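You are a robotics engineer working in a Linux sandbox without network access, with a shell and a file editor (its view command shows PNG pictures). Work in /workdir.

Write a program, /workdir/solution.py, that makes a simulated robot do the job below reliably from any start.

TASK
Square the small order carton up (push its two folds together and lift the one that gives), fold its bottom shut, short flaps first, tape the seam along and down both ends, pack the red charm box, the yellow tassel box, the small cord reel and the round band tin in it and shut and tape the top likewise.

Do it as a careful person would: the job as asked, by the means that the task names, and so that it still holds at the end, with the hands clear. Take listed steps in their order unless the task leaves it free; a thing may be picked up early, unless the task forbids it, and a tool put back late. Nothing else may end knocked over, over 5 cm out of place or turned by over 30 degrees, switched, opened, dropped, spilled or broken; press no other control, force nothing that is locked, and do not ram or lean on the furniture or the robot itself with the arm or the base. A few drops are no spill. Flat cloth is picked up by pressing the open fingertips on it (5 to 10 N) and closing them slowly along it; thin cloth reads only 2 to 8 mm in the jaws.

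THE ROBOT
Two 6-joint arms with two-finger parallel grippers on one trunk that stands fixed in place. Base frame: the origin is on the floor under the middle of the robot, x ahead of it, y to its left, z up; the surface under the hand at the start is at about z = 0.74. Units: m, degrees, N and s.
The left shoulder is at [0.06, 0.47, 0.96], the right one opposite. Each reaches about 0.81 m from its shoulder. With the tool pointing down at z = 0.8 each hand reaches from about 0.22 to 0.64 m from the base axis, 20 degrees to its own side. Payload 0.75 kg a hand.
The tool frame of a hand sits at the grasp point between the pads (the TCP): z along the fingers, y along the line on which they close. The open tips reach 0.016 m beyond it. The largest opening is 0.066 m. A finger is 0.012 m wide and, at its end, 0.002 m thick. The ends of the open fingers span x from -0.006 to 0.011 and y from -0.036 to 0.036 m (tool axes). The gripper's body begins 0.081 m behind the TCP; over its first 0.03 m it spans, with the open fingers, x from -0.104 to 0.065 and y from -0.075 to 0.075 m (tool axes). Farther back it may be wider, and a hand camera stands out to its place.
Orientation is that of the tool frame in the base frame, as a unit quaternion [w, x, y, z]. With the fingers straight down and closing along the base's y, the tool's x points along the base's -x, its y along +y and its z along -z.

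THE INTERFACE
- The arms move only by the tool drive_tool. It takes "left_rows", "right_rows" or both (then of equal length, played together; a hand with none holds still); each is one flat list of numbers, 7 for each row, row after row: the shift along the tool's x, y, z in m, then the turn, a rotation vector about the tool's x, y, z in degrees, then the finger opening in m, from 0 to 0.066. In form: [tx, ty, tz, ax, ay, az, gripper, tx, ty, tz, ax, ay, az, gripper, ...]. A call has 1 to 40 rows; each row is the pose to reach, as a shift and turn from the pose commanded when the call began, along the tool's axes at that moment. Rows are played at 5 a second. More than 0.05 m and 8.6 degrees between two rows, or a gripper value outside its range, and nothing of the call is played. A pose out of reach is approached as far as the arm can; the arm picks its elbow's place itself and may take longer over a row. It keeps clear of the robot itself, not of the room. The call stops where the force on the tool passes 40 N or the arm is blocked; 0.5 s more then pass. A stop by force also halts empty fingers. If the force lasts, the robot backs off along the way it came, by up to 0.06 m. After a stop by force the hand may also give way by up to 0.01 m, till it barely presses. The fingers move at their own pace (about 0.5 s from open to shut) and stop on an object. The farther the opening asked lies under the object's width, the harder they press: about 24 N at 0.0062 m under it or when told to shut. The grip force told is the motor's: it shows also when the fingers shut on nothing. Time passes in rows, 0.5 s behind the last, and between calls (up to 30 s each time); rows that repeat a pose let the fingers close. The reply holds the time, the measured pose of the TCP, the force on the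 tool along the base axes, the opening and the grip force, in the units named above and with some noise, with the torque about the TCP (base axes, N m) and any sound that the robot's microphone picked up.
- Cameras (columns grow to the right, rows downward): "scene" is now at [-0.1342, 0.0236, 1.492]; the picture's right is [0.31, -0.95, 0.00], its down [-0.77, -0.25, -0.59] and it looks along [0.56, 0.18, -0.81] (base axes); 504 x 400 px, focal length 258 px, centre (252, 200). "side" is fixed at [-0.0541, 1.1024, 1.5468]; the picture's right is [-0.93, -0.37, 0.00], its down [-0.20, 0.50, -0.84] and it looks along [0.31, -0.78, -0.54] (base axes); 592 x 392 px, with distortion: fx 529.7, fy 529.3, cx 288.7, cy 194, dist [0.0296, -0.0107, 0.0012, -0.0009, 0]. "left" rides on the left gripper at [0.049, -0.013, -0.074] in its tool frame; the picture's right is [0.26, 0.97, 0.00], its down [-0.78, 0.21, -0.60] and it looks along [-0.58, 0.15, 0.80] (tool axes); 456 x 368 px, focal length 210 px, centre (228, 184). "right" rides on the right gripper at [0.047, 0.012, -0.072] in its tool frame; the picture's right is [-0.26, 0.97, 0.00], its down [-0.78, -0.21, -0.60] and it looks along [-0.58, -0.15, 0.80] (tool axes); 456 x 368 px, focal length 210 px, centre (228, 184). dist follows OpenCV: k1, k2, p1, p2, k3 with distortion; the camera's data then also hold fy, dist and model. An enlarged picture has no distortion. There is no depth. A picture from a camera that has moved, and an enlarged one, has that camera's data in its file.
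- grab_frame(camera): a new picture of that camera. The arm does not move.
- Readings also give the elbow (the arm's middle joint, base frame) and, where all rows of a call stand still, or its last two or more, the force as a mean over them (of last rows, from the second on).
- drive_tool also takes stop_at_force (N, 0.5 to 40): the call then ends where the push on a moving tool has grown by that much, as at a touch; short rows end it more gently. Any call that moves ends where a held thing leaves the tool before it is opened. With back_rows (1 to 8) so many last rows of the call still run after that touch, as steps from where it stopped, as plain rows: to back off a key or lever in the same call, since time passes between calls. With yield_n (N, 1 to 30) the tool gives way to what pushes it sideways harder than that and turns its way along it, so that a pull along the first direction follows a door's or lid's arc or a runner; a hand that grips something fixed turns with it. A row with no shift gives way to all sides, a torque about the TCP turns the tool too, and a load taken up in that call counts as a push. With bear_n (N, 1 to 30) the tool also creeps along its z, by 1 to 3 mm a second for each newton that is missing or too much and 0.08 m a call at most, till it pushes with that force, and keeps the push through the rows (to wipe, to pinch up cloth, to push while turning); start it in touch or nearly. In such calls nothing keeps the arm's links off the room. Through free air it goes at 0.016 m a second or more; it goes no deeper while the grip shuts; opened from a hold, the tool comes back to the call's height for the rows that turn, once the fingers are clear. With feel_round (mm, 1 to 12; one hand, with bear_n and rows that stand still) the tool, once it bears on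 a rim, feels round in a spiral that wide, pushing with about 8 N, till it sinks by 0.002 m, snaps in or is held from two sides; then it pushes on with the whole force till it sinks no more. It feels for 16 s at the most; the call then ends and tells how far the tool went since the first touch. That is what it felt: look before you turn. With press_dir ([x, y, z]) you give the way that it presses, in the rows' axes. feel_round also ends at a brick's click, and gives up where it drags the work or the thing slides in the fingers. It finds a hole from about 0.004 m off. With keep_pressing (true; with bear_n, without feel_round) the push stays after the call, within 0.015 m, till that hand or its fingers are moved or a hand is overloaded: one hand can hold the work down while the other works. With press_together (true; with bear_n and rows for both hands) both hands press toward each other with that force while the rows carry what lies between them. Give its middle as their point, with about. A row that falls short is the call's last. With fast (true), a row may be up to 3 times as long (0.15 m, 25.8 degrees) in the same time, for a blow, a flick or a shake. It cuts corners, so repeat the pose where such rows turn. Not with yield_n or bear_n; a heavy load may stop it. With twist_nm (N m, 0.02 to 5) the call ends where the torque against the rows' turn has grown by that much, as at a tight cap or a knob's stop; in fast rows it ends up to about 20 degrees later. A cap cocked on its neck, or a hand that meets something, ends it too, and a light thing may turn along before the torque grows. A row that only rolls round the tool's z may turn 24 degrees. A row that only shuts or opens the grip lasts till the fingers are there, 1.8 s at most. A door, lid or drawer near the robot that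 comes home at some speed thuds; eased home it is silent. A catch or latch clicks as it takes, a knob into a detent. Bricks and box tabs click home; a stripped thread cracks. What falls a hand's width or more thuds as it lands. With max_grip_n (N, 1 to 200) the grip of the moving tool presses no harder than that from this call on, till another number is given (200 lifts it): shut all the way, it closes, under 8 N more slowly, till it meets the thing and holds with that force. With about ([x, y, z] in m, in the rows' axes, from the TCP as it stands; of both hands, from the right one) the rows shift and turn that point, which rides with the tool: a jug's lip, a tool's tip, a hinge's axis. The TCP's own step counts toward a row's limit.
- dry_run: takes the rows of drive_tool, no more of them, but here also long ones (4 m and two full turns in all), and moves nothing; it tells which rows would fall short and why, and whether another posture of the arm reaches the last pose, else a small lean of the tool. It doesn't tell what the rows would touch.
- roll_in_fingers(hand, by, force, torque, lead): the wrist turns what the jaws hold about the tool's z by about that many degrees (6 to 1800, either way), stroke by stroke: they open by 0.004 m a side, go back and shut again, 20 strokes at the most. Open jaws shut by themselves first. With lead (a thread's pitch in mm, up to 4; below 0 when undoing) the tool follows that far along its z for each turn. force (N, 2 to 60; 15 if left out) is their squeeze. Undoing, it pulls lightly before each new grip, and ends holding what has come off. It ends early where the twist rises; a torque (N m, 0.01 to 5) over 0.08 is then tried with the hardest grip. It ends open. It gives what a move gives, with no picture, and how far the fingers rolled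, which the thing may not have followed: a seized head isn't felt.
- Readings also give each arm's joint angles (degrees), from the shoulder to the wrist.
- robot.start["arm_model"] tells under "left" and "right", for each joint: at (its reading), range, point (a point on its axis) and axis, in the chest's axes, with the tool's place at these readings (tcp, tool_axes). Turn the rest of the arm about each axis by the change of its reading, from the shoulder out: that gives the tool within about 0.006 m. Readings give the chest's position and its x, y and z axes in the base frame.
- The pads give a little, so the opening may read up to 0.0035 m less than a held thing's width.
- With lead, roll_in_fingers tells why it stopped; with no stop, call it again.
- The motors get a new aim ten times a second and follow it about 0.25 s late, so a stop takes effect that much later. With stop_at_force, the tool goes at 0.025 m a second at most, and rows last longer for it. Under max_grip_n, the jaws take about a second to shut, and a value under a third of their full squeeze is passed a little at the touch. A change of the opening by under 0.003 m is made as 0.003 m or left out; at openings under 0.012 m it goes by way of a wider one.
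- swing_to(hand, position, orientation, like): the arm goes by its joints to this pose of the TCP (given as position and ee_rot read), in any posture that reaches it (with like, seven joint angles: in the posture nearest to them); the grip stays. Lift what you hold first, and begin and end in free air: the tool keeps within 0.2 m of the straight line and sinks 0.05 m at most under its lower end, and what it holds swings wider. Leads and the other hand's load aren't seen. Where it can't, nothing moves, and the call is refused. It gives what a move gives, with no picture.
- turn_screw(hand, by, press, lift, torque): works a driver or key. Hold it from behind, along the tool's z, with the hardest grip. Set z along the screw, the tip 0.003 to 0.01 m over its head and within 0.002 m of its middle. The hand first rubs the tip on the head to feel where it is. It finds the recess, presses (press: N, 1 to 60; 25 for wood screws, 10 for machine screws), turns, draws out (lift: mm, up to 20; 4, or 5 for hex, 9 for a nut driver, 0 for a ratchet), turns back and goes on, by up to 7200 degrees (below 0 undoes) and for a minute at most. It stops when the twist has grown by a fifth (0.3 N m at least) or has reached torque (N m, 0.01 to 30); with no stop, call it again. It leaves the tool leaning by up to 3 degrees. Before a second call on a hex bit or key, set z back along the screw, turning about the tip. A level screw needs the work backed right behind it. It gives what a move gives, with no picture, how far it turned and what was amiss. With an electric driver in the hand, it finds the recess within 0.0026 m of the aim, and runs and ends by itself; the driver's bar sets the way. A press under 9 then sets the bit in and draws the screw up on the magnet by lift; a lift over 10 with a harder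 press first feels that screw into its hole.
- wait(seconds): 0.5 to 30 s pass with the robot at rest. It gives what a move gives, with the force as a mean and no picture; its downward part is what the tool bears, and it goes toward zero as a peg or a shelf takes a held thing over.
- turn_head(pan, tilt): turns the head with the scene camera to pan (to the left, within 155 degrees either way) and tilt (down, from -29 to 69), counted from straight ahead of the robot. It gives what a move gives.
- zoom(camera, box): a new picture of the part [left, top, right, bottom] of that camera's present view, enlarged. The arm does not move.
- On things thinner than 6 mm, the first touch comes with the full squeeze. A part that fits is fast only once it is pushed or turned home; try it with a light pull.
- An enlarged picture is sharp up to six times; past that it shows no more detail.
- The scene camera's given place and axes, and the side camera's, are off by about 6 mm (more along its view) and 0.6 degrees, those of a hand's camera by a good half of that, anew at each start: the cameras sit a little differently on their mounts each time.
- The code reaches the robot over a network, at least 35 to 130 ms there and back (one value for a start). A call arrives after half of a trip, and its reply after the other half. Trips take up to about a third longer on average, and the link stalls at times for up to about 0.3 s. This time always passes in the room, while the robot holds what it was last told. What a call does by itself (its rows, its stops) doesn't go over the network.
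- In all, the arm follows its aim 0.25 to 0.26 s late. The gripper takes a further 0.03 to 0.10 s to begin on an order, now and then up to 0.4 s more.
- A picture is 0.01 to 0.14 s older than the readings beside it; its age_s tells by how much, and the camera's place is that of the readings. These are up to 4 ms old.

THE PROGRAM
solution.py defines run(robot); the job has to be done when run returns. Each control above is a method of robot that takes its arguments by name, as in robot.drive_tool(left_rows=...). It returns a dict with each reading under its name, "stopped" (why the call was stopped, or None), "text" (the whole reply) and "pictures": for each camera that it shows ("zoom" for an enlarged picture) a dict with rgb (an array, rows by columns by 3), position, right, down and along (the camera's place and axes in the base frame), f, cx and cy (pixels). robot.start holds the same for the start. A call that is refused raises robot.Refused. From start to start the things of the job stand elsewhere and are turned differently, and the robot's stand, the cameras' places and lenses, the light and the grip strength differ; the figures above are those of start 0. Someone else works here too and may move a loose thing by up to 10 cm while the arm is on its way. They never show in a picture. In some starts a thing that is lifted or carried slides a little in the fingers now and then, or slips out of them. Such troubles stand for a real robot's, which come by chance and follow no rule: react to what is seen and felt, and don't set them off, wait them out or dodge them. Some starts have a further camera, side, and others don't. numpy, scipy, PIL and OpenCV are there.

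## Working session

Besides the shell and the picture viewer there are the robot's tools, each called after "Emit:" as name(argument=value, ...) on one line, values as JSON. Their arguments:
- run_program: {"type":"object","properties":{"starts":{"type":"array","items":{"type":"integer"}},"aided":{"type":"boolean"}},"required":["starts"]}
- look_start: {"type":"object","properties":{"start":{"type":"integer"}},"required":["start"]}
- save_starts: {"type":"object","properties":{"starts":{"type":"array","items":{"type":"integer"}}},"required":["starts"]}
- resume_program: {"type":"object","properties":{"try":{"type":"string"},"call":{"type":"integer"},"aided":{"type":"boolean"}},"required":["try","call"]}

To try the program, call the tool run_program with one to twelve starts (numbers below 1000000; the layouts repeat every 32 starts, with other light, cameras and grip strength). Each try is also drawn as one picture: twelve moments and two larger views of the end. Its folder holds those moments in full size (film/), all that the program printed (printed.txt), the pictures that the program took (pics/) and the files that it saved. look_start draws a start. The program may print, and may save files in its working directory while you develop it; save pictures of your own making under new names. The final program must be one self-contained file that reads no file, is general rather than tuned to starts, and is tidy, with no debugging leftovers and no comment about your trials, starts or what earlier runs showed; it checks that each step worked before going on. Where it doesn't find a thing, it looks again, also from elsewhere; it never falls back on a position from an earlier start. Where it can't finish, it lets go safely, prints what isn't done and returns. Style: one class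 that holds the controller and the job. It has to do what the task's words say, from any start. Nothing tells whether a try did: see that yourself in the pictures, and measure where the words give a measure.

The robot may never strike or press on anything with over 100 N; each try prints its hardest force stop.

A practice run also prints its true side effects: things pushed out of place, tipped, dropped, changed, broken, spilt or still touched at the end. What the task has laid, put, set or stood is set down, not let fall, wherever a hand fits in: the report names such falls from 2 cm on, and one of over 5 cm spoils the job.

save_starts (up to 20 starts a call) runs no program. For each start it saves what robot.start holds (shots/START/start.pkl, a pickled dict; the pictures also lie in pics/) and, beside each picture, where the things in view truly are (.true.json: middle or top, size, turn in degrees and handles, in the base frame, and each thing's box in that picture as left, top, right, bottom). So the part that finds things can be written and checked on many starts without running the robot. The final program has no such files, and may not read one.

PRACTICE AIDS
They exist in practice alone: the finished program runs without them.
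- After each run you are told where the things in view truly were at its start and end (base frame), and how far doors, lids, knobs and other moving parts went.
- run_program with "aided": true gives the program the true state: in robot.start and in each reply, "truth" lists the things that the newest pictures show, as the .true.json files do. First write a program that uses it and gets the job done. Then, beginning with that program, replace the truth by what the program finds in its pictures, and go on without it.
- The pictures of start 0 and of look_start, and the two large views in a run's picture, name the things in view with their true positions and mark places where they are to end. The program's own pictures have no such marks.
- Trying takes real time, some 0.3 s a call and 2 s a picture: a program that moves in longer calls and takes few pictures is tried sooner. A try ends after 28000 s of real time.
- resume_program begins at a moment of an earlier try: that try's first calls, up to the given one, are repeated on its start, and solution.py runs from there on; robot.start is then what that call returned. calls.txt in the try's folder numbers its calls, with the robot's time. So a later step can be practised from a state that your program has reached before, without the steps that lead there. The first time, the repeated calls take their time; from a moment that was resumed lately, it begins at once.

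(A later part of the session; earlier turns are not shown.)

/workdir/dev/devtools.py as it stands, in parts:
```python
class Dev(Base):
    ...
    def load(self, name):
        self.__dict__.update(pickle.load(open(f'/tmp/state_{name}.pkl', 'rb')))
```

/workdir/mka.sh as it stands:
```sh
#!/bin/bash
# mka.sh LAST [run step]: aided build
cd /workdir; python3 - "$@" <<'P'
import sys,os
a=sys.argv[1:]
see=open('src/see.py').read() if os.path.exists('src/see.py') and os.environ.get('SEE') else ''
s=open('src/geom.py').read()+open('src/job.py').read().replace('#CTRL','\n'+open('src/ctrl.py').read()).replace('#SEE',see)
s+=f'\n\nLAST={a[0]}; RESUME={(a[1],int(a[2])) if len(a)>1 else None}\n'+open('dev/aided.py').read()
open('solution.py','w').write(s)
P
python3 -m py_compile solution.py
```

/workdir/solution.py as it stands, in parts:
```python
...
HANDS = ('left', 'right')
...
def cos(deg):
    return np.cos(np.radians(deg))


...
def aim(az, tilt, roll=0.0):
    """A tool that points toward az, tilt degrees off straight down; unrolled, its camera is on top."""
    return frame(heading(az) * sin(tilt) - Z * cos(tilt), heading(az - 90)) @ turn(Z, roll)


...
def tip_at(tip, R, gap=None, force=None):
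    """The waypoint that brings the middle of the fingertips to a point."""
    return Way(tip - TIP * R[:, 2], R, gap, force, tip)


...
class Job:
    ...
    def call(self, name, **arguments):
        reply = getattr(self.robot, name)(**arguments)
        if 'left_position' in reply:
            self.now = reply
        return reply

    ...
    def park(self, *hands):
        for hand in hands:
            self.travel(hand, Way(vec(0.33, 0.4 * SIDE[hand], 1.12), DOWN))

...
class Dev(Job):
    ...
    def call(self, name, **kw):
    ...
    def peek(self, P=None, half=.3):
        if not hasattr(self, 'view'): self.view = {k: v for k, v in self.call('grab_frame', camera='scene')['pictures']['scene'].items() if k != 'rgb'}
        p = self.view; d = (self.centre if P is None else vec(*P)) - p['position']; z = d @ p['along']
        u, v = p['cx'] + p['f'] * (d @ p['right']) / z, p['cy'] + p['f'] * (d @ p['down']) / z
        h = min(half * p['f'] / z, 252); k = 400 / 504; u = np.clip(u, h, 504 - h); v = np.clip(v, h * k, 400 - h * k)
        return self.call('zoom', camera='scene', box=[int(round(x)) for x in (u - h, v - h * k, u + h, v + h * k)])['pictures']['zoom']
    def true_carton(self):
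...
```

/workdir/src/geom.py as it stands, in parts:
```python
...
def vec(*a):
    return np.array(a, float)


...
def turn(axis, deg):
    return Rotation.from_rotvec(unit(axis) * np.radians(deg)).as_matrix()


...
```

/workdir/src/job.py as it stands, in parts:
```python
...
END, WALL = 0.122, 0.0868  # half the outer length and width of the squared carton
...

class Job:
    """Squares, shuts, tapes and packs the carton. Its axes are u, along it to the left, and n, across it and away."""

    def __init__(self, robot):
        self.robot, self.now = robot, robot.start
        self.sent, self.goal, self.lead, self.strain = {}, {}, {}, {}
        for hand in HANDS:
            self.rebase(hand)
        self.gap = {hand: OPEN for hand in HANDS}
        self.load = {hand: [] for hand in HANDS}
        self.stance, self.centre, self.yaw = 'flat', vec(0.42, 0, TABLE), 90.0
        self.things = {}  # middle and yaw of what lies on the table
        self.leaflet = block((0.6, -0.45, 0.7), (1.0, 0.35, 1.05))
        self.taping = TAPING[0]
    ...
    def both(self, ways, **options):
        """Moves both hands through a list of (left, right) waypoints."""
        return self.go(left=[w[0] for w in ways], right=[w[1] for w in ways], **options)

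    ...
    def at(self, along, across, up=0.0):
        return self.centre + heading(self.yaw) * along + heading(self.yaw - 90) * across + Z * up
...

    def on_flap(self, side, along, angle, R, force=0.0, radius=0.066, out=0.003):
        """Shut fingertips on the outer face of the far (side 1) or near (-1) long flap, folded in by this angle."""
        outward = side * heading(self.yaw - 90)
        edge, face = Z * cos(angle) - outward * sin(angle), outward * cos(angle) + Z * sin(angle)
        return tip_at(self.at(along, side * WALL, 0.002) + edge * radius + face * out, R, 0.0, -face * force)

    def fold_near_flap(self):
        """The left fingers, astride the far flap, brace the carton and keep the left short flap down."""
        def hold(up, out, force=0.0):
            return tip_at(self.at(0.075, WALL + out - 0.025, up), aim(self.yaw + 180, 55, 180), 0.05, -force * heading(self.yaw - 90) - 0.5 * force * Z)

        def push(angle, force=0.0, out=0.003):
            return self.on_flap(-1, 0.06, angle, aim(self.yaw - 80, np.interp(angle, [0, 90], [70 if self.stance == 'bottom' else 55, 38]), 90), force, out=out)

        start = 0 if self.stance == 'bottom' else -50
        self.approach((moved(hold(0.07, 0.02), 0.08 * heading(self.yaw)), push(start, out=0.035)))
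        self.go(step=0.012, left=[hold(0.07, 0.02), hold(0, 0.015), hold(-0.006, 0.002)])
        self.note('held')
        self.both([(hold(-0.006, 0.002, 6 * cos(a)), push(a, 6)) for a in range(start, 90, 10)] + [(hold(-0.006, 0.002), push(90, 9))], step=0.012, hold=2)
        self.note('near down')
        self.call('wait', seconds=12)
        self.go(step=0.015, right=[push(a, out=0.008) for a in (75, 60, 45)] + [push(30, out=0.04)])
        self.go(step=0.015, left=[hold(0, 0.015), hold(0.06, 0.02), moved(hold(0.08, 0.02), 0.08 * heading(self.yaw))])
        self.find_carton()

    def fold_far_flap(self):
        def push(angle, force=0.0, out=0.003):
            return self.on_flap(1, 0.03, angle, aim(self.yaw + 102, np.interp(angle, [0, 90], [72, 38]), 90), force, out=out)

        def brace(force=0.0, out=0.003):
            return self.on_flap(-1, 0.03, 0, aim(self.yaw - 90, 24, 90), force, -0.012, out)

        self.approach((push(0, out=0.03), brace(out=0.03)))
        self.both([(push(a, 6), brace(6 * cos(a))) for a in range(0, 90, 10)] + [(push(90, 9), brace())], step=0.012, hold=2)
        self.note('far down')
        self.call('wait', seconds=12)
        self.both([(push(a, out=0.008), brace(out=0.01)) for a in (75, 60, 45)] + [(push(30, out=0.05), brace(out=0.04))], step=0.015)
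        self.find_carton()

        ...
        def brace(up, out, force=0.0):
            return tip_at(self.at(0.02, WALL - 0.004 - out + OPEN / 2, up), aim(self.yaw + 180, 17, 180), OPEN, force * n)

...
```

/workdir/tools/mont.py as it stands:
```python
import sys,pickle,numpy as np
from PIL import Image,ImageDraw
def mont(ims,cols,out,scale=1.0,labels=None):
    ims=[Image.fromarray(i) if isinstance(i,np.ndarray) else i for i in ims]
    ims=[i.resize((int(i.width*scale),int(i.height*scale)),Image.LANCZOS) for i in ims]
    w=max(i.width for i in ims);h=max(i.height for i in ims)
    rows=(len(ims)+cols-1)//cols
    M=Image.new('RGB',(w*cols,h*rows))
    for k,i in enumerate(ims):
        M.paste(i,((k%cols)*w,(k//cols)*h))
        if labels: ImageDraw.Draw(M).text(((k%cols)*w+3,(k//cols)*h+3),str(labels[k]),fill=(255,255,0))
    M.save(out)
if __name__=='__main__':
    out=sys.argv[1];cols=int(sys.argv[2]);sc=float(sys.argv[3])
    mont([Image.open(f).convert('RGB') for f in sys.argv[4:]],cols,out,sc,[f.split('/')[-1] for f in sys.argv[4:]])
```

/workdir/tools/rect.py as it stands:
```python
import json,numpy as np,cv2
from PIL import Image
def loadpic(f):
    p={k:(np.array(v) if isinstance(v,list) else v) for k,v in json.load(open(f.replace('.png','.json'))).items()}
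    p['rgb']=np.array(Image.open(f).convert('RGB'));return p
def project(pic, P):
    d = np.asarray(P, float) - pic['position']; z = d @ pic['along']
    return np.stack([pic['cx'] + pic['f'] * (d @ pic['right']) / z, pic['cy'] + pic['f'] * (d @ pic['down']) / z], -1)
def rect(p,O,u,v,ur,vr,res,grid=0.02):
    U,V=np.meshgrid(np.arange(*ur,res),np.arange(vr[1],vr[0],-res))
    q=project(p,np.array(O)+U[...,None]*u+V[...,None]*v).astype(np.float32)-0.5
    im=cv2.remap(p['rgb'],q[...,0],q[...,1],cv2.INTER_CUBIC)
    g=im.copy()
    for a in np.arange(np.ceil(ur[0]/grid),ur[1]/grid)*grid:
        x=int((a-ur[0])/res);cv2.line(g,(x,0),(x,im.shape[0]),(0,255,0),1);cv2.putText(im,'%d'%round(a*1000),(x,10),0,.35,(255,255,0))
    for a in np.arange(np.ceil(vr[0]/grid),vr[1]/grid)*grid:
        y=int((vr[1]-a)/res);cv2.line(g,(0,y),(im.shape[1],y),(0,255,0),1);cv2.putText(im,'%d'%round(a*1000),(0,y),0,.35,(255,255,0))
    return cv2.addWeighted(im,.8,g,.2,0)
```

View /workdir/view/a.png

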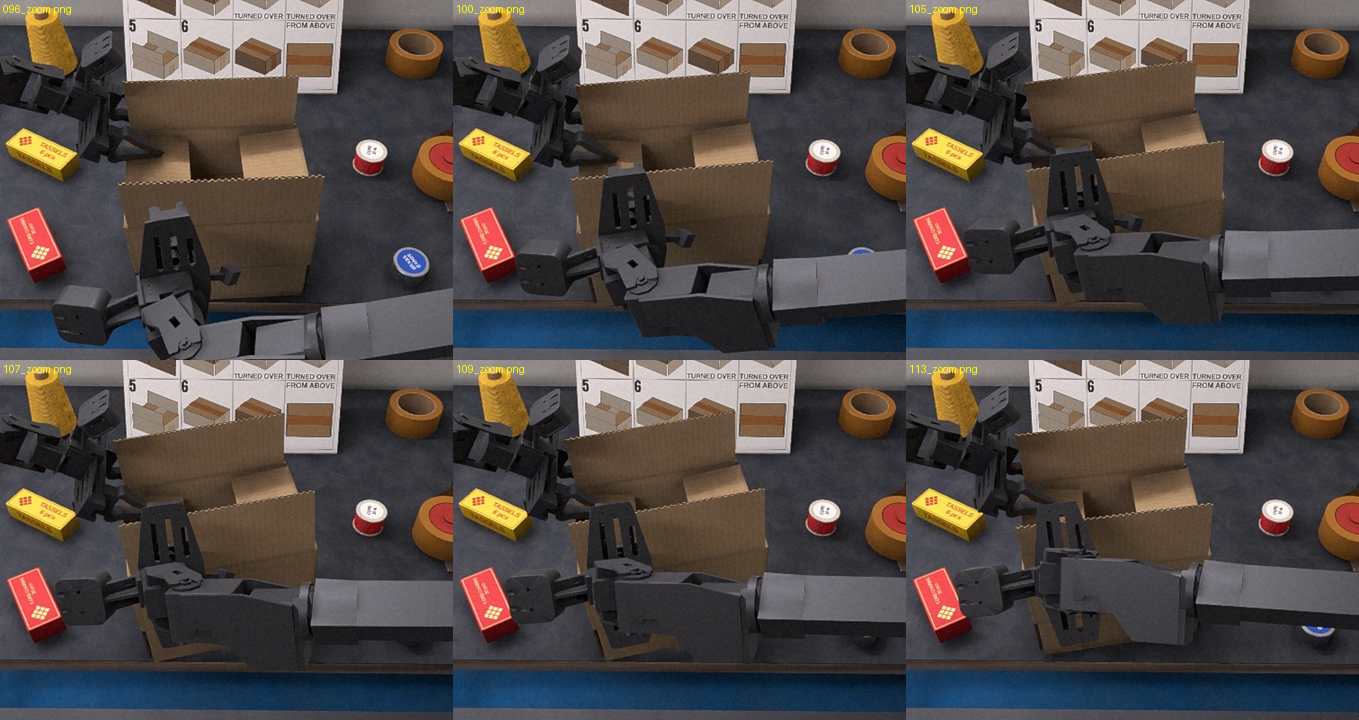

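```bash
cd /workdir && python3 - <<'P'
s=open('src/job.py').read()
s=s.replace('''force=0.0, radius=0.066, out=0.003):
        """Shut fingertips on the outer face of the far (side 1) or near (-1) long flap, folded in by this angle."""''','''force=0.0, radius=0.069, out=0.003):
        """Shut fingertips on the outer face of the far (side 1) or near (-1) long flap, folded in by this angle.

        While the flap stands upright they also drag it down, which keeps the carton from tipping."""''')
s=s.replace("R, 0.0, -face * force)\n","R, 0.0, -force * (face + drag * Z))\n")
s=s.replace("        return tip_at(self.at(along, side * WALL, 0.002) + edge * radius","        drag = np.interp(angle, [-30, 0, 25, 55], [0, 0.55, 0.55, 0]) if force > 0 and radius > 0 else 0\n        return tip_at(self.at(along, side * WALL, 0.002) + edge * radius")
s=s.replace("self.both([(hold(-0.006, 0.002, 6 * cos(a)), push(a, 6)) for a in range(start, 90, 10)]","self.both([(hold(-0.006, 0.002, 8 * cos(a)), push(a, 8 if a >= 0 else 5)) for a in range(start, 90, 10)]")
s=s.replace("self.both([(push(a, 6), brace(6 * cos(a))) for a in range(0, 90, 10)]","self.both([(push(a, 7), brace(7 * cos(a))) for a in range(0, 90, 10)]")
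s=s.replace("self.on_flap(-1, 0.06, angle, aim(self.yaw - 80,","self.on_flap(-1, 0.07, angle, aim(self.yaw - 85,")
open('src/job.py','w').write(s)
P
./mka.sh 6 061_start3 5 && echo "Dev.fine=True" >> solution.py
```

```text
(no output)
```

Emit:
resume_program(try="061_start3", call=71, aided=true)

```text
start 3: the program ran to its end; ended at 179 s after 29 calls; force stops 0; side effects: none; picture: runs/065_start3/film.png
truly, at the start (base frame, m): small order carton middle [0.482, 0.085, 0.742], turned -90.0 degrees; red charm box middle [0.385, 0.302, 0.758], turned 31.0 degrees; small order carton inside top [0.437, 0.085, 0.828], turned -90.0 degrees; yellow tassel box middle [0.58, 0.335, 0.756], turned -119.0 degrees; small cord reel middle [0.578, -0.247, 0.759], turned -15.0 degrees; round band tin middle [0.444, -0.256, 0.755], turned 23.0 degrees; small order carton back bottom flap middle [0.388, -0.085, 0.752], turned to 0.0 degrees (shut 90.0, open 0.0); small order carton back wall middle [0.482, -0.085, 0.752], turned to 178.0 degrees (shut 90.0, open 0.0); small order carton left bottom flap middle [0.392, 0.12, 0.749], turned to 0.0 degrees (shut 90.0, open 0.0); small order carton left wall middle [0.482, 0.12, 0.749], turned to 2.0 degrees (shut 90.0, open 0.0); small order carton front bottom flap middle [0.388, 0.085, 0.742], turned to 0.0 degrees (shut 90.0, open 0.0); small order carton left top flap middle [0.572, 0.12, 0.749], turned to 0.0 degrees (shut 90.0, open 0.0); small order carton back top flap middle [0.576, -0.085, 0.752], turned to 0.0 degrees (shut 90.0, open 0.0); small order carton front top flap middle [0.576, 0.085, 0.742], turned to 0.0 degrees (shut 90.0, open 0.0); red tape gun middle [0.511, -0.388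, 0.769], turned 5.0 degrees; white yarn cone middle [0.757, 0.5, 0.807], turned 90.0 degrees
truly, at the end (base frame, m): small order carton middle [0.316, 0.011, 0.876], turned -80.0 degrees; red charm box middle [0.385, 0.302, 0.758], turned 31.0 degrees; small order carton inside top [0.401, 0.026, 0.921], turned -80.0 degrees; yellow tassel box middle [0.58, 0.335, 0.756], turned -119.0 degrees; small cord reel middle [0.578, -0.247, 0.759], turned -15.0 degrees; round band tin middle [0.353, -0.277, 0.755], turned 27.0 degrees; small order carton front bottom flap middle [0.35, 0.017, 0.953], turned to 53.4 degrees (shut 90.0, open 0.0); small order carton left bottom flap middle [0.386, 0.1, 0.92], turned to 94.0 degrees (shut 90.0, open 0.0); small order carton back bottom flap middle [0.489, 0.035, 0.97], turned to -1.4 degrees (shut 90.0, open 0.0); small order carton left wall middle [0.38, 0.143, 0.876], turned to 87.7 degrees (shut 90.0, open 0.0); small order carton back wall middle [0.488, 0.035, 0.876], turned to 92.3 degrees (shut 90.0, open 0.0); small order carton right bottom flap middle [0.417, -0.055, 0.919], turned to 96.2 degrees (shut 90.0, open 0.0); small order carton front top flap middle [0.316, 0.011, 0.783], turned to 0.6 degrees (shut 90.0, open 0.0); small order carton left top flap middle [0.38, 0.143, 0.787], turned to 0.0 degrees (shut 90.0, open 0.0); small order carton right wall middle [0.423, -0.097, 0.876], turned to 87.7 degrees (shut 90.0, open 0.0); small order carton back top flap middle [0.488, 0.035, 0.783], turned to 0.0 degrees (shut 90.0, open 0.0)
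truly, parts that move: small order carton back bottom flap turns from 90 (shut) to 0 (open) degrees: 0 at the start, -1.4 to 0 on the way, -1.4 at the end; small order carton back wall turns from 90 (shut) to 0 (open) degrees: 178 at the start, 88.1 to 178 on the way, 92.3 at the end; small order carton left bottom flap turns from 90 (shut) to 0 (open) degrees: 0 at the start, 0 to 102.5 on the way, 94 at the end; small order carton left wall turns from 90 (shut) to 0 (open) degrees: 2 at the start, 2 to 91.9 on the way, 87.7 at the end; small order carton front bottom flap turns from 90 (shut) to 0 (open) degrees: 0 at the start, -1.3 to 90.5 on the way, 53.4 at the end; small order carton left top flap turns from 90 (shut) to 0 (open) degrees: 0 at the start, 0 to 0 on the way, 0 at the end; small order carton back top flap turns from 90 (shut) to 0 (open) degrees: 0 at the start, -1.5 to 1.4 on the way, 0 at the end; small order carton front top flap turns from 90 (shut) to 0 (open) degrees: 0 at the start, -1 to 2.1 on the way, 0.6 at the end
```

```bash
cd /workdir && cut -c1-200 runs/065_start3/log.txt
```

```text
## 5 fold the near bottom flap @71
[75|147] held : L e(3,-0,0) F(4,-1,0) g50 R e(-1,1,0) F(-2,-3,-0) g0 | wall92 L100 F-1 N-1 R96 d(0,0) yaw94 z876 t90
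[77|148] . : L e(-5,-3,-2) F(7,-0,1) g51 R e(12,-5,-5) F(-4,-1,1) g0 | wall91 L102 N7 F-1 R96 d(-1,-2) yaw94 z876 t90
[79|150] . : L e(-5,-3,-2) F(8,-1,1) g52 R e(2,-3,-13) F(-7,-2,-1) g0 | wall91 L102 N10 F-1 R96 d(1,-1) yaw95 z876 t90
[81|151] . : L e(-4,-2,-1) F(9,-2,-0) g52 R e(-5,1,-11) F(-7,-4,1) g0 | wall88 L102 N14 F-1 R96 d(7,3) yaw98 z877 t90
[83|153] . : L e(-2,-0,-1) F(9,-1,1) g52 R e(-14,4,-11) F(-8,-4,2) g0 | wall88 L102 N16 F-1 R96 d(8,5) yaw97 z878 t90
[85|154] . : L e(-0,1,-1) F(8,-1,-1) g52 R e(-19,7,-9) F(-9,-4,2) g0 | wall88 L102 N22 F-1 R96 d(9,7) yaw98 z879 t90
[87|156] . : L e(4,6,-1) F(7,-0,-2) g52 R e(-16,6,-6) F(-7,-6,5) g0 | wall88 L102 N31 F-1 R96 d(11,16) yaw100 z877 t90
[89|157] . : L e(5,6,-1) F(8,1,-2) g52 R e(-16,7,-2) F(-6,-5,6) g0 | wall88 L102 N42 F-1 R96 d(11,16) yaw100 z876 t90
[91|158] . : L e(4,5,-1) F(3,1,-1) g51 R e(-14,8,-1) F(-4,1,8) g0 | wall88 L101 N58 F-1 R96 d(11,15) yaw100 z876 t90
[93|160] . : L e(4,4,-1) F(2,1,-1) g51 R e(-13,8,-2) F(-2,0,7) g0 | wall88 L101 N75 F-1 R96 d(11,14) yaw100 z876 t90
[95|161] . : L e(3,2,1) F(2,-0,-0) g51 R e(-14,8,-2) F(-1,2,10) g0 | wall88 L99 N90 F-1 R96 d(11,13) yaw100 z876 t90
[96|161] near down : L e(3,2,1) F(2,-0,-0) g51 R e(-14,8,-2) F(-1,2,10) g0 | wall88 L99 N90 F-1 R96 d(11,13) yaw100 z876 t90
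[100]   carton wall88 N53 L94 F-1 R96 d(11,14) yaw100 z876 t90
```

```bash
cd /workdir && python3 - <<'P'
s=open('src/job.py').read()
s=s.replace("force=0.0, radius=0.069, out=0.003","force=0.0, radius=0.071, out=0.003")
s=s.replace("np.interp(angle, [-30, 0, 25, 55], [0, 0.55, 0.55, 0])","np.interp(angle, [0, 15, 30, 55], [0, 0.45, 0.45, 0])")
s=s.replace("self.both([(hold(-0.006, 0.002, 8 * cos(a)), push(a, 8 if a >= 0 else 5)) for a in range(start, 90, 10)]","self.both([(hold(-0.006, 0.002, bending(a) * cos(a)), push(a, bending(a))) for a in range(start, 90, 10)]")
s=s.replace("self.both([(push(a, 7), brace(7 * cos(a))) for a in range(0, 90, 10)]","self.both([(push(a, bending(a)), brace(bending(a) * cos(a))) for a in range(0, 90, 10)]")
s=s.replace("\n\nclass Job:","\n\ndef bending(angle):\n    \"\"\"The force that folds a long flap, by its angle.\"\"\"\n    return np.interp(angle, [-30, 0, 10, 35, 60], [3, 6, 9.5, 9.5, 7])\n\n\nclass Job:")
open('src/job.py','w').write(s)
P
ls runs/043_start33/pics | grep png | tr '\n' ' '; cat runs/043_start33/pics/$(ls runs/043_start33/pics | grep json | grep -v true | sed -n 5p); cat dev/d1.py | head -70; python3 -c "import cv2,scipy,numpy;print(cv2.__version__,scipy.__version__,numpy.__version__)"
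```

```text
000_left.png 000_right.png 000_scene.png 000_side.png 005_scene.png 006_zoom.png 007_zoom.png 011_zoom.png 014_zoom.png 020_left.png 024_left.png 026_right.png 028_right.png 032_right.png {"position": [-0.1263, 0.0, 1.4976], "right": [0.0002, -1.0, 0.0], "down": [-0.7668, -0.0002, -0.6419], "along": [0.6419, 0.0001, -0.7668], "f": 219.1, "cx": 252.0, "cy": 200.0, "age_s": 0.037}
class Job:
    def __init__(self, robot):
        self.robot, self.now = robot, robot.start
        self.sent = {h: self.pose(h) for h in HANDS}
        self.goal = self.sent
        self.gap = {h: min(OPEN, max(0.0, self.width(h))) for h in HANDS}
        self.load = {h: [] for h in HANDS}
        self.log = []

    def obstacles(self):
        return [block((0.15, -1, 0), (1.2, 1, 0.78)), block((-0.4, -0.7, 0), (0.18, 0.7, 0.83)), block((0.6, -0.45, 0.7), (0.9, 0.35, 1.01)),
                block((0.6, 0.25, 0.7), (0.9, 0.65, 0.88)), block((-0.5, -1.2, 0), (1.2, self.wall, 2))]

    def rows(self, h, chain):
        t = []
        for a, b in zip(chain, chain[1:]):
            n = 1
            while True:
                P, R = forward(h, np.linspace(a, b, n + 1))
                if np.abs(b - a).max() / n < 10 and np.linalg.norm(np.diff(P, axis=0), axis=1).max() < .042 and np.linalg.norm(rotvec(R[:-1].transpose(0, 2, 1) @ R[1:]), axis=1).max() < 7.5: break
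                n += 1
            t += [(p, r, self.gap[h]) for p, r in zip(P[1:], R[1:])]
        return t

    def chains(self, **c):
        self.play({h: self.rows(h, v) for h, v in c.items()})
        for h, v in c.items():
            q = self.now[h + '_joint angles']; m = -SIDE[h]
            self.log.append((h, np.array(v), vec(m * q[0], q[1], q[3], m * q[4], q[5], m * q[6]), self.joints(h), self.now['stopped']))

    def travel(self, h, p, R):
        c = self.route(h, posture(h, *self.sent[h]), posture(h, p, R))
        if c is None or slack(c[-1]) < 0: print('no route', h, p, posture(h, p, R)); return
        self.chains(**{h: c})
#CTRL
#DEV

def run(robot):
    j = Dev(robot); j.wall = -.64
    j.call('turn_head', pan=0, tilt=50)
    j.gap = {h: 0.0 for h in HANDS}
    for h in HANDS: j.travel(h, vec(.33, .40 * SIDE[h], 1.12), aim(0, 0, 180))
    j.peek('scene', (.46, -.03, .76), .62); T = dict(j.T)
    j.peek('scene', (.42, -.03, .80), .36)
    c = (vec(*T['left wall']['centre']) * .17 + vec(*T['back wall']['centre']) * .24) / .41; c[2] = .775
    for k, (t, az, dz) in enumerate(((45, 80, 0), (30, 100, .1))):
        for h in HANDS:
            R = aim(-az * SIDE[h], t); j.travel(h, c + Y * .06 * SIDE[h] + Z * dz - X * dz * .5 - TIP * R[:, 2], R)
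        j.peek('scene', c + Z * dz - X * dz * .5, .16)
    j.gap = {h: OPEN for h in HANDS}
    for h in HANDS: j.travel(h, vec(.36, .25 * SIDE[h], 1.0), aim(0, 0, 180))
    for h, name in (('left', 'red charm box'), ('left', 'yellow tassel box'), ('right', 'small cord reel'), ('right', 'round band tin')):
        t = T[name]; p = vec(*t['centre'][:2], .86)
        R = max([aim(t['yaw'] + a, 20, 180) for a in (0, 180)] if h == 'left' else [aim(90, 20)], key=lambda R: slack(posture(h, p, R)))
        j.travel(h, p - .03 * R[:, 2], R); j.call('grab_frame', camera=h)
    t = j.T.get('red tape gun')
    if t:
        j.wall = min(-.64, t['centre'][1] - .3)
        G = turn(Z, t['yaw']); R = G @ frame(vec(sin(22), 0, -cos(22)), -Y)
        j.travel('right', vec(*t['centre'][:2], 0) + G @ vec(.0345 - .07, .009 - .026, .75) - .11 * R[:, 2], R); j.call('grab_frame', camera='right')
    rng = np.random.default_rng(int(j.now['t'] * 100))
    for k in range(5):
        for h in HANDS:
            while True:
                p = vec(rng.uniform(.3, .48), SIDE[h] * rng.uniform(.1, .3), rng.uniform(.92, 1.02)); R = aim(-SIDE[h] * rng.uniform(30, 110), rng.uniform(0, 60), rng.choice([0, 180]))
                q = posture(h, p, R)
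                if slack(q) > 15 and j.clearance(h, q, j.obstacles())[0] > .08: break
            j.travel(h, p, R)
        base = {h: posture(h, *j.sent[h]) for h in HANDS}
4.12.0 1.16.1 2.3.5
```

```bash
cd /workdir && cat > dev/p5.py <<'P'

def run(robot):
    j = Dev(robot); j.call('turn_head', pan=0, tilt=50); j.park(*HANDS); j.peek([.42, 0, .74], .62); j.centre, j.yaw = j.true_carton(); out = []
    for pan, tilt in ((0, 50), (35, 55), (-35, 55), (0, 69), (0, 32), (0, 50)):
        j.call('turn_head', pan=pan, tilt=tilt); del j.view
        p = j.peek(half=.28); out.append((pan, tilt, j.view, p, [l for l in j.now['text'].split('\n') if 'head' in l]))
    pickle.dump((out, j.centre, j.yaw, j.T), open('cal.pkl', 'wb'))
P
./mka.sh 1 && cat dev/p5.py >> solution.py
```

```text
(no output)
```

Emit:
run_program(starts=[33,34,35,36], aided=true)

```text
start 33: the program ran to its end; ended at 16 s after 23 calls; force stops 0; side effects: none; picture: runs/066_start33/film.png
truly, at the start (base frame, m): small order carton middle [0.382, 0.135, 0.742], turned -90.0 degrees; red charm box middle [0.344, 0.331, 0.758], turned 79.0 degrees; small order carton inside top [0.337, 0.135, 0.828], turned -90.0 degrees; yellow tassel box middle [0.461, 0.319, 0.756], turned 41.0 degrees; small cord reel middle [0.291, -0.211, 0.759], turned 142.0 degrees; round band tin middle [0.402, -0.225, 0.755], turned -90.0 degrees; small order carton back wall middle [0.382, -0.035, 0.752], turned to 178.0 degrees (shut 90.0, open 0.0); small order carton back bottom flap middle [0.288, -0.035, 0.752], turned to 0.0 degrees (shut 90.0, open 0.0); small order carton back top flap middle [0.476, -0.035, 0.752], turned to 0.0 degrees (shut 90.0, open 0.0); small order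 carton left top flap middle [0.472, 0.17, 0.749], turned to 0.0 degrees (shut 90.0, open 0.0); small order carton left wall middle [0.382, 0.17, 0.749], turned to 2.0 degrees (shut 90.0, open 0.0); small order carton front bottom flap middle [0.288, 0.135, 0.742], turned to 0.0 degrees (shut 90.0, open 0.0); small order carton front top flap middle [0.476, 0.135, 0.742], turned to 0.0 degrees (shut 90.0, open 0.0); small order carton left bottom flap middle [0.292, 0.17, 0.749], turned to 0.0 degrees (shut 90.0, open 0.0); red tape gun middle [0.411, -0.338, 0.769], turned 5.0 degrees; white yarn cone middle [0.657, 0.55, 0.807], turned 90.0 degrees
truly, at the end (base frame, m): small order carton middle [0.382, 0.135, 0.742], turned -90.0 degrees; red charm box middle [0.344, 0.331, 0.758], turned 79.0 degrees; small order carton inside top [0.337, 0.135, 0.828], turned -90.0 degrees; yellow tassel box middle [0.461, 0.319, 0.756], turned 41.0 degrees; small cord reel middle [0.291, -0.211, 0.759], turned 142.0 degrees; round band tin middle [0.402, -0.225, 0.755], turned -90.0 degrees; red tape gun middle [0.411, -0.338, 0.769], turned 5.0 degrees; small order carton left bottom flap middle [0.292, 0.17, 0.749], turned to 0.0 degrees (shut 90.0, open 0.0); small order carton left wall middle [0.382, 0.17, 0.749], turned to 2.0 degrees (shut 90.0, open 0.0)
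truly, parts that move: small order carton back wall turns from 90 (shut) to 0 (open) degrees: 178 at the start, 178 to 178 on the way, 178 at the end; small order carton back bottom flap turns from 90 (shut) to 0 (open) degrees: 0 at the start, 0 to 0 on the way, 0 at the end; small order carton back top flap turns from 90 (shut) to 0 (open) degrees: 0 at the start, 0 to 0 on the way, 0 at the end; small order carton left top flap turns from 90 (shut) to 0 (open) degrees: 0 at the start, 0 to 0 on the way, 0 at the end; small order carton left wall turns from 90 (shut) to 0 (open) degrees: 2 at the start, 2 to 2 on the way, 2 at the end; small order carton front bottom flap turns from 90 (shut) to 0 (open) degrees: 0 at the start, 0 to 0 on the way, 0 at the end; small order carton front top flap turns from 90 (shut) to 0 (open) degrees: 0 at the start, 0 to 0 on the way, 0 at the end; small order carton left bottom flap turns from 90 (shut) to 0 (open) degrees: 0 at the start, 0 to 0 on the way, 0 at the end

start 34: the program ran to its end; ended at 17 s after 23 calls; force stops 0; side effects: none; picture: runs/066_start34/film.png
truly, at the start (base frame, m): small order carton middle [0.464, 0.158, 0.742], turned -92.0 degrees; red charm box middle [0.38, 0.356, 0.758], turned -53.0 degrees; small order carton inside top [0.419, 0.16, 0.828], turned -92.0 degrees; yellow tassel box middle [0.57, 0.349, 0.756], turned 171.0 degrees; small cord reel middle [0.293, -0.185, 0.759], turned -68.0 degrees; round band tin middle [0.53, -0.217, 0.755], turned -103.0 degrees; small order carton left wall middle [0.465, 0.194, 0.749], turned to 2.0 degrees (shut 90.0, open 0.0); small order carton back bottom flap middle [0.366, -0.009, 0.752], turned to 0.0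 degrees (shut 90.0, open 0.0); small order carton left bottom flap middle [0.375, 0.196, 0.749], turned to 0.0 degrees (shut 90.0, open 0.0); small order carton left top flap middle [0.555, 0.191, 0.749], turned to 0.0 degrees (shut 90.0, open 0.0); small order carton front bottom flap middle [0.37, 0.161, 0.742], turned to 0.0 degrees (shut 90.0, open 0.0); small order carton back wall middle [0.459, -0.011, 0.752], turned to 178.0 degrees (shut 90.0, open 0.0); small order carton front top flap middle [0.558, 0.156, 0.742], turned to 0.0 degrees (shut 90.0, open 0.0); small order carton back top flap middle [0.553, -0.014, 0.752], turned to 0.0 degrees (shut 90.0, open 0.0); white yarn cone middle [0.707, 0.55, 0.807], turned 90.0 degrees; gold yarn cone middle [0.797, 0.42, 0.807], turned 90.0 degrees
truly, at the end (base frame, m): small order carton middle [0.464, 0.158, 0.742], turned -92.0 degrees; red charm box middle [0.38, 0.356, 0.758], turned -53.0 degrees; small order carton inside top [0.419, 0.16, 0.828], turned -92.0 degrees; yellow tassel box middle [0.57, 0.349, 0.756], turned 171.0 degrees; small cord reel middle [0.293, -0.185, 0.759], turned -68.0 degrees; round band tin middle [0.53, -0.217, 0.755], turned -103.0 degrees; red tape gun middle [0.511, -0.362, 0.769], turned 11.0 degrees; small order carton left bottom flap middle [0.375, 0.196, 0.749], turned to 0.0 degrees (shut 90.0, open 0.0); small order carton left wall middle [0.465, 0.194, 0.749], turned to 2.0 degrees (shut 90.0, open 0.0); small order carton front bottom flap middle [0.37, 0.161, 0.742], turned to 0.0 degrees (shut 90.0, open 0.0)
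truly, parts that move: small order carton left wall turns from 90 (shut) to 0 (open) degrees: 2 at the start, 2 to 2 on the way, 2 at the end; small order carton back bottom flap turns from 90 (shut) to 0 (open) degrees: 0 at the start, 0 to 0 on the way, 0 at the end; small order carton left bottom flap turns from 90 (shut) to 0 (open) degrees: 0 at the start, 0 to 0 on the way, 0 at the end; small order carton left top flap turns from 90 (shut) to 0 (open) degrees: 0 at the start, 0 to 0 on the way, 0 at the end; small order carton front bottom flap turns from 90 (shut) to 0 (open) degrees: 0 at the start, 0 to 0 on the way, 0 at the end; small order carton back wall turns from 90 (shut) to 0 (open) degrees: 178 at the start, 178 to 178 on the way, 178 at the end; small order carton front top flap turns from 90 (shut) to 0 (open) degrees: 0 at the start, 0 to 0 on the way, 0 at the end; small order carton back top flap turns from 90 (shut) to 0 (open) degrees: 0 at the start, 0 to 0 on the way, 0 at the end

start 35: the program ran to its end; ended at 16 s after 23 calls; force stops 0; side effects: none; picture: runs/066_start35/film.png
truly, at the start (base frame, m): small order carton middle [0.482, 0.085, 0.742], turned -90.0 degrees; red charm box middle [0.385, 0.302, 0.758], turned 31.0 degrees; small order carton inside top [0.437, 0.085, 0.828], turned -90.0 degrees; yellow tassel box middle [0.58, 0.335, 0.756], turned -119.0 degrees; small cord reel middle [0.578, -0.247, 0.759], turned -15.0 degrees; round band tin middle [0.444, -0.256, 0.755], turned 23.0 degrees; small order carton back bottom flap middle [0.388, -0.085, 0.752], turned to 0.0 degrees (shut 90.0, open 0.0); small order carton back wall middle [0.482, -0.085, 0.752], turned to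 178.0 degrees (shut 90.0, open 0.0); small order carton left bottom flap middle [0.392, 0.12, 0.749], turned to 0.0 degrees (shut 90.0, open 0.0); small order carton front bottom flap middle [0.388, 0.085, 0.742], turned to 0.0 degrees (shut 90.0, open 0.0); small order carton left wall middle [0.482, 0.12, 0.749], turned to 2.0 degrees (shut 90.0, open 0.0); small order carton back top flap middle [0.576, -0.085, 0.752], turned to 0.0 degrees (shut 90.0, open 0.0); small order carton left top flap middle [0.572, 0.12, 0.749], turned to 0.0 degrees (shut 90.0, open 0.0); small order carton front top flap middle [0.576, 0.085, 0.742], turned to 0.0 degrees (shut 90.0, open 0.0); red tape gun middle [0.511, -0.388, 0.769], turned 5.0 degrees
truly, at the end (base frame, m): small order carton middle [0.482, 0.085, 0.742], turned -90.0 degrees; red charm box middle [0.385, 0.302, 0.758], turned 31.0 degrees; small order carton inside top [0.437, 0.085, 0.828], turned -90.0 degrees; yellow tassel box middle [0.58, 0.335, 0.756], turned -119.0 degrees; small cord reel middle [0.578, -0.247, 0.759], turned -15.0 degrees; round band tin middle [0.444, -0.256, 0.755], turned 23.0 degrees; red tape gun middle [0.511, -0.388, 0.769], turned 5.0 degrees
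truly, parts that move: small order carton back bottom flap turns from 90 (shut) to 0 (open) degrees: 0 at the start, 0 to 0 on the way, 0 at the end; small order carton back wall turns from 90 (shut) to 0 (open) degrees: 178 at the start, 178 to 178 on the way, 178 at the end; small order carton left bottom flap turns from 90 (shut) to 0 (open) degrees: 0 at the start, 0 to 0 on the way, 0 at the end; small order carton front bottom flap turns from 90 (shut) to 0 (open) degrees: 0 at the start, 0 to 0 on the way, 0 at the end; small order carton left wall turns from 90 (shut) to 0 (open) degrees: 2 at the start, 2 to 2 on the way, 2 at the end; small order carton back top flap turns from 90 (shut) to 0 (open) degrees: 0 at the start, 0 to 0 on the way, 0 at the end; small order carton left top flap turns from 90 (shut) to 0 (open) degrees: 0 at the start, 0 to 0 on the way, 0 at the end; small order carton front top flap turns from 90 (shut) to 0 (open) degrees: 0 at the start, 0 to 0 on the way, 0 at the end

start 36: the program ran to its end; ended at 16 s after 23 calls; force stops 0; side effects: none; picture: runs/066_start36/film.png
truly, at the start (base frame, m): small order carton middle [0.303, 0.154, 0.742], turned -82.0 degrees; red charm box middle [0.31, 0.366, 0.758], turned 0.0 degrees; small order carton inside top [0.259, 0.149, 0.828], turned -82.0 degrees; yellow tassel box middle [0.541, 0.374, 0.756], turned -102.0 degrees; small cord reel middle [0.362, -0.2, 0.759], turned 77.0 degrees; round band tin middle [0.509, -0.179, 0.755], turned -79.0 degrees; small order carton back wall middle [0.325, -0.014, 0.752], turned to 178.0 degrees (shut 90.0, open 0.0); small order carton back top flap middle [0.418, -0.001, 0.752], turned to 0.0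 degrees (shut 90.0, open 0.0); small order carton back bottom flap middle [0.232, -0.026, 0.752], turned to 0.0 degrees (shut 90.0, open 0.0); small order carton left top flap middle [0.387, 0.201, 0.749], turned to 0.0 degrees (shut 90.0, open 0.0); white yarn cone middle [0.657, 0.55, 0.807], turned 90.0 degrees; small order carton front top flap middle [0.396, 0.167, 0.742], turned to 0.0 degrees (shut 90.0, open 0.0); small order carton left wall middle [0.298, 0.189, 0.749], turned to 2.0 degrees (shut 90.0, open 0.0); small order carton front bottom flap middle [0.21, 0.142, 0.742], turned to 0.0 degrees (shut 90.0, open 0.0); gold yarn cone middle [0.747, 0.42, 0.807], turned 90.0 degrees; small order carton left bottom flap middle [0.209, 0.177, 0.749], turned to 0.0 degrees (shut 90.0, open 0.0)
truly, at the end (base frame, m): small order carton middle [0.303, 0.154, 0.742], turned -82.0 degrees; red charm box middle [0.31, 0.366, 0.758], turned 0.0 degrees; small order carton inside top [0.259, 0.149, 0.828], turned -82.0 degrees; yellow tassel box middle [0.541, 0.374, 0.756], turned -102.0 degrees; small cord reel middle [0.362, -0.2, 0.759], turned 77.0 degrees; round band tin middle [0.509, -0.179, 0.755], turned -79.0 degrees; red tape gun middle [0.432, -0.354, 0.769], turned 3.0 degrees; small order carton left top flap middle [0.387, 0.201, 0.749], turned to 0.0 degrees (shut 90.0, open 0.0); small order carton left wall middle [0.298, 0.189, 0.749], turned to 2.0 degrees (shut 90.0, open 0.0)
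truly, parts that move: small order carton back wall turns from 90 (shut) to 0 (open) degrees: 178 at the start, 178 to 178 on the way, 178 at the end; small order carton back top flap turns from 90 (shut) to 0 (open) degrees: 0 at the start, 0 to 0 on the way, 0 at the end; small order carton back bottom flap turns from 90 (shut) to 0 (open) degrees: 0 at the start, 0 to 0 on the way, 0 at the end; small order carton left top flap turns from 90 (shut) to 0 (open) degrees: 0 at the start, 0 to 0 on the way, 0 at the end; small order carton front top flap turns from 90 (shut) to 0 (open) degrees: 0 at the start, 0 to 0 on the way, 0 at the end; small order carton left wall turns from 90 (shut) to 0 (open) degrees: 2 at the start, 2 to 2 on the way, 2 at the end; small order carton front bottom flap turns from 90 (shut) to 0 (open) degrees: 0 at the start, 0 to 0 on the way, 0 at the end; small order carton left bottom flap turns from 90 (shut) to 0 (open) degrees: 0 at the start, 0 to 0 on the way, 0 at the end
```

```bash
cd /workdir && python3 - <<'P'
import pickle,numpy as np,cv2,glob
rows=[]
for s in (33,36):
    out,c,y,T=pickle.load(open(f'runs/066_start{s}/cal.pkl','rb'))
    rows.append(np.hstack([o[3]['rgb'] for o in out[:3]]))
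    if s==33:
        for o in out: print(o[0],o[1],np.round(o[2]['position'],4),np.round(o[2]['along'],4),o[3]['f'],o[3]['cx'],o[3]['rgb'].shape,o[4])
        print(T['back wall'])
im=np.vstack(rows); cv2.imwrite('view/a.png',cv2.resize(im,None,fx=.85,fy=.85,interpolation=cv2.INTER_AREA)[...,::-1])
P
```

```text
0 50 [-1.2610e-01  1.0000e-04  1.4978e+00] [ 0.6438  0.0008 -0.7652] 811.4 296.4 (400, 504, 3) ['head pan, tilt: [0.1, 49.9]']
35 55 [-0.1452  0.0434  1.4909] [ 0.4695  0.3299 -0.819 ] 777.6 -14.2 (400, 504, 3) ['head pan, tilt: [35.1, 55.0]']
-35 55 [-0.1452 -0.0433  1.4909] [ 0.4699 -0.3293 -0.819 ] 746.0 592.5 (400, 504, 3) ['head pan, tilt: [-35.0, 55.0]']
0 69 [-0.1489  0.      1.4747] [ 3.626e-01  2.000e-04 -9.320e-01] 789.5 297.0 (400, 504, 3) ['head pan, tilt: [0.0, 68.7]']
0 32 [-0.1124  0.      1.5255] [ 8.487e-01  4.000e-04 -5.288e-01] 749.0 298.2 (400, 504, 3) ['head pan, tilt: [0.0, 31.9]']
0 50 [-0.1262  0.      1.4977] [ 6.434e-01  3.000e-04 -7.656e-01] 811.9 296.5 (400, 504, 3) ['head pan, tilt: [0.0, 50.0]']
{'name': 'small order carton back wall', 'centre': [0.382, -0.035, 0.752], 'moves': 'turns', 'axis': [-1.0, 0.0, 0.0], 'pivot': [0.382, -0.155, 0.75], 'now': 178.0, 'shut_open': [90.0, 0.0]}
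```

View /workdir/view/a.png

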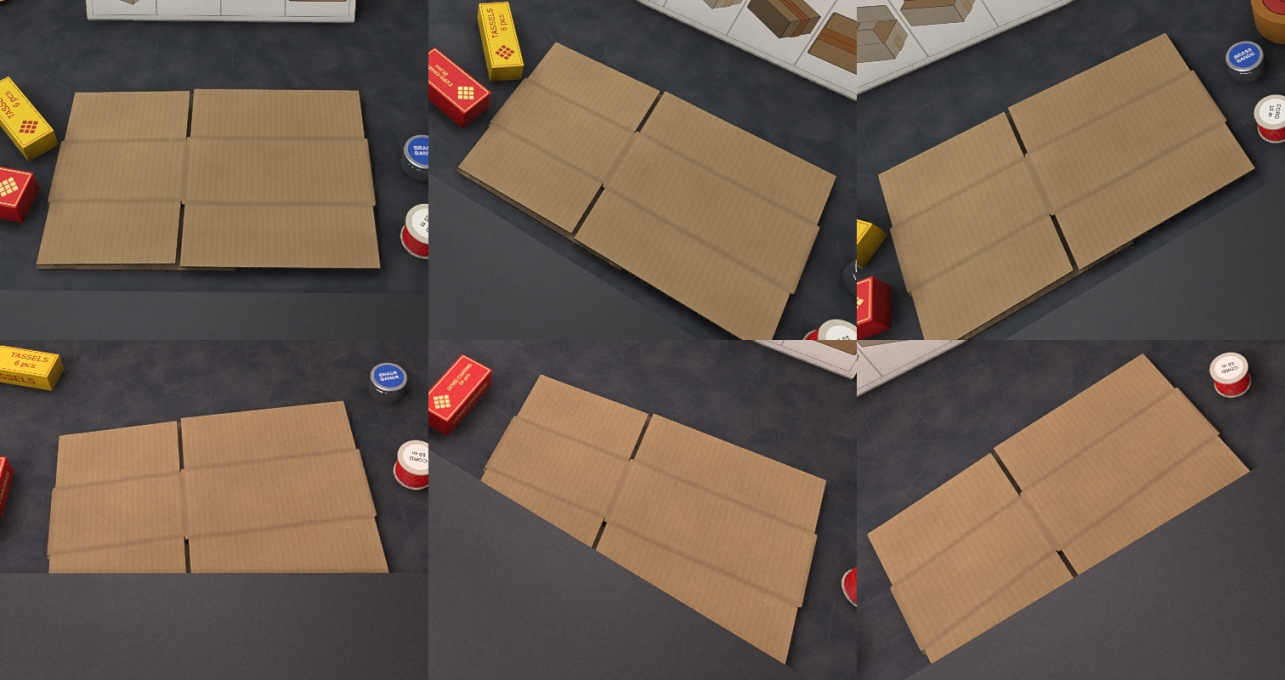

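```bash
cd /workdir && cat > tools/col.py <<'P'
import sys,pickle,glob,json,numpy as np,cv2
exec(open('src/geom.py').read()); exec(open('tools/rect.py').read())
LAY=pickle.load(open('dev/layouts.pkl','rb')); S={}
for k in range(32):
    st=pickle.load(open(f'shots/{k}/start.pkl','rb')); T=LAY[k][0]; p=st['pictures']['scene']; im=cv2.blur(p['rgb'].astype(np.float32),(3,3))+4
    L=np.log(im); C=np.stack([L[...,0]-L[...,1],L[...,1]-L[...,2]],-1); c0=np.median(C.reshape(-1,2),0)
    def at(P,r=2):
        u,v=project(p,P).astype(int)
        if not(r<u<504-r and r<v<400-r): return None
        return np.r_[np.median(C[v-r:v+r+1,u-r:u+r+1].reshape(-1,2),0)-c0,np.median(im[v-r:v+r+1,u-r:u+r+1,1])]
    S.setdefault('c0',[]).append(np.r_[c0,p['f']])
    pts={'kraft':vec(*T['back wall']['centre']),'kraft2':vec(*T['left top flap']['centre']) if 'left top flap' in T else None,'red':vec(*T['red charm box']['centre'])+.018*Z,'yellow':vec(*T['yellow tassel box']['centre'])+.016*Z,'reel':vec(*T['small cord reel']['centre'])+.019*Z,'tin':vec(*T['round band tin']['centre'])+.015*Z,
      'table':vec(*T['back wall']['centre'])+.17*X-.01*Z,'plat':vec(.1,0,.83)}
    if 'red tape gun' in T:
        g=T['red tape gun']; c=vec(*g['centre'][:2],.794)+turn(Z,g['yaw'])@vec(.0345,.009,0); pts['roll']=c-.047*X; pts['hub']=c+.026*Y
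    for n,P in pts.items():
        a=at(P,1 if n in('roll','hub') else 2) if P is not None else None
        if a is not None: S.setdefault(n,[]).append(a)
for n,v in S.items():
    v=np.array(v); print(n,len(v),'min',v.min(0).round(2),'p20',np.percentile(v,20,0).round(2),'med',np.median(v,0).round(2),'p80',np.percentile(v,80,0).round(2),'max',v.max(0).round(2))
P
python3 tools/col.py; python3 tools/mont.py view/a.png 3 0.9 runs/043_start{33,34,38,43,53,59}/pics/006_zoom.png
```

```text
c0 32 min [-5.000e-02 -8.000e-02  1.881e+02] p20 [-0.0000e+00 -5.0000e-02  2.0922e+02] med [ 1.000e-02 -2.000e-02  2.221e+02] p80 [3.000e-02 1.000e-02 2.478e+02] max [6.000e-02 4.000e-02 2.619e+02]
kraft 32 min [ 0.18  0.29 90.11] p20 [  0.19   0.3  109.11] med [  0.21   0.32 125.06] p80 [  0.21   0.34 137.27] max [  0.22   0.34 158.56]
kraft2 32 min [ 0.18  0.26 94.  ] p20 [  0.19   0.3  120.53] med [  0.2    0.32 133.72] p80 [  0.2    0.33 146.49] max [  0.21   0.34 170.22]
red 32 min [ 3.800e-01 -4.000e-02  5.333e+01] p20 [8.900e-01 4.000e-02 6.944e+01] med [ 1.03  0.08 76.06] p80 [ 1.13  0.13 93.98] max [  1.27   0.22 167.  ]
yellow 32 min [7.0000e-02 7.3000e-01 1.0044e+02] p20 [1.5000e-01 9.7000e-01 1.5096e+02] med [  0.2    1.1  179.33] p80 [  0.25   1.18 207.09] max [  0.28   1.25 221.67]
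reel 32 min [-3.0000e-02  1.0000e-02  1.3167e+02] p20 [1.0000e-02 4.0000e-02 1.9273e+02] med [2.0000e-02 5.0000e-02 2.0744e+02] p80 [2.0000e-02 7.0000e-02 2.2511e+02] max [4.0000e-02 8.0000e-02 2.4911e+02]
tin 32 min [-0.29 -0.48 30.  ] p20 [-0.25 -0.43 85.04] med [ -0.21  -0.4  103.28] p80 [ -0.14  -0.35 116.4 ] max [-0.0000e+00 -1.0000e-02  1.3089e+02]
table 32 min [-0.05 -0.07 37.11] p20 [-3.000e-02 -4.000e-02  4.844e+01] med [-1.000e-02 -3.000e-02  5.733e+01] p80 [6.000e-02 9.000e-02 6.582e+01] max [  0.21   0.34 145.22]
plat 32 min [-3.000e-02 -6.000e-02  4.611e+01] p20 [-2.000e-02 -4.000e-02  5.867e+01] med [-1.000e-02 -3.000e-02  6.694e+01] p80 [-0.000e+00 -1.000e-02  7.142e+01] max [ 0.    0.   83.89]
roll 10 min [ 0.42  0.36 48.11] p20 [ 0.43  0.6  50.87] med [ 0.46  0.66 66.94] p80 [ 0.55  0.73 94.22] max [  0.87   0.92 112.89]
hub 10 min [ 0.54  0.12 40.  ] p20 [ 0.94  0.12 46.84] med [ 0.98  0.19 53.78] p80 [ 1.05  0.26 59.07] max [  1.09   0.62 107.11]
```

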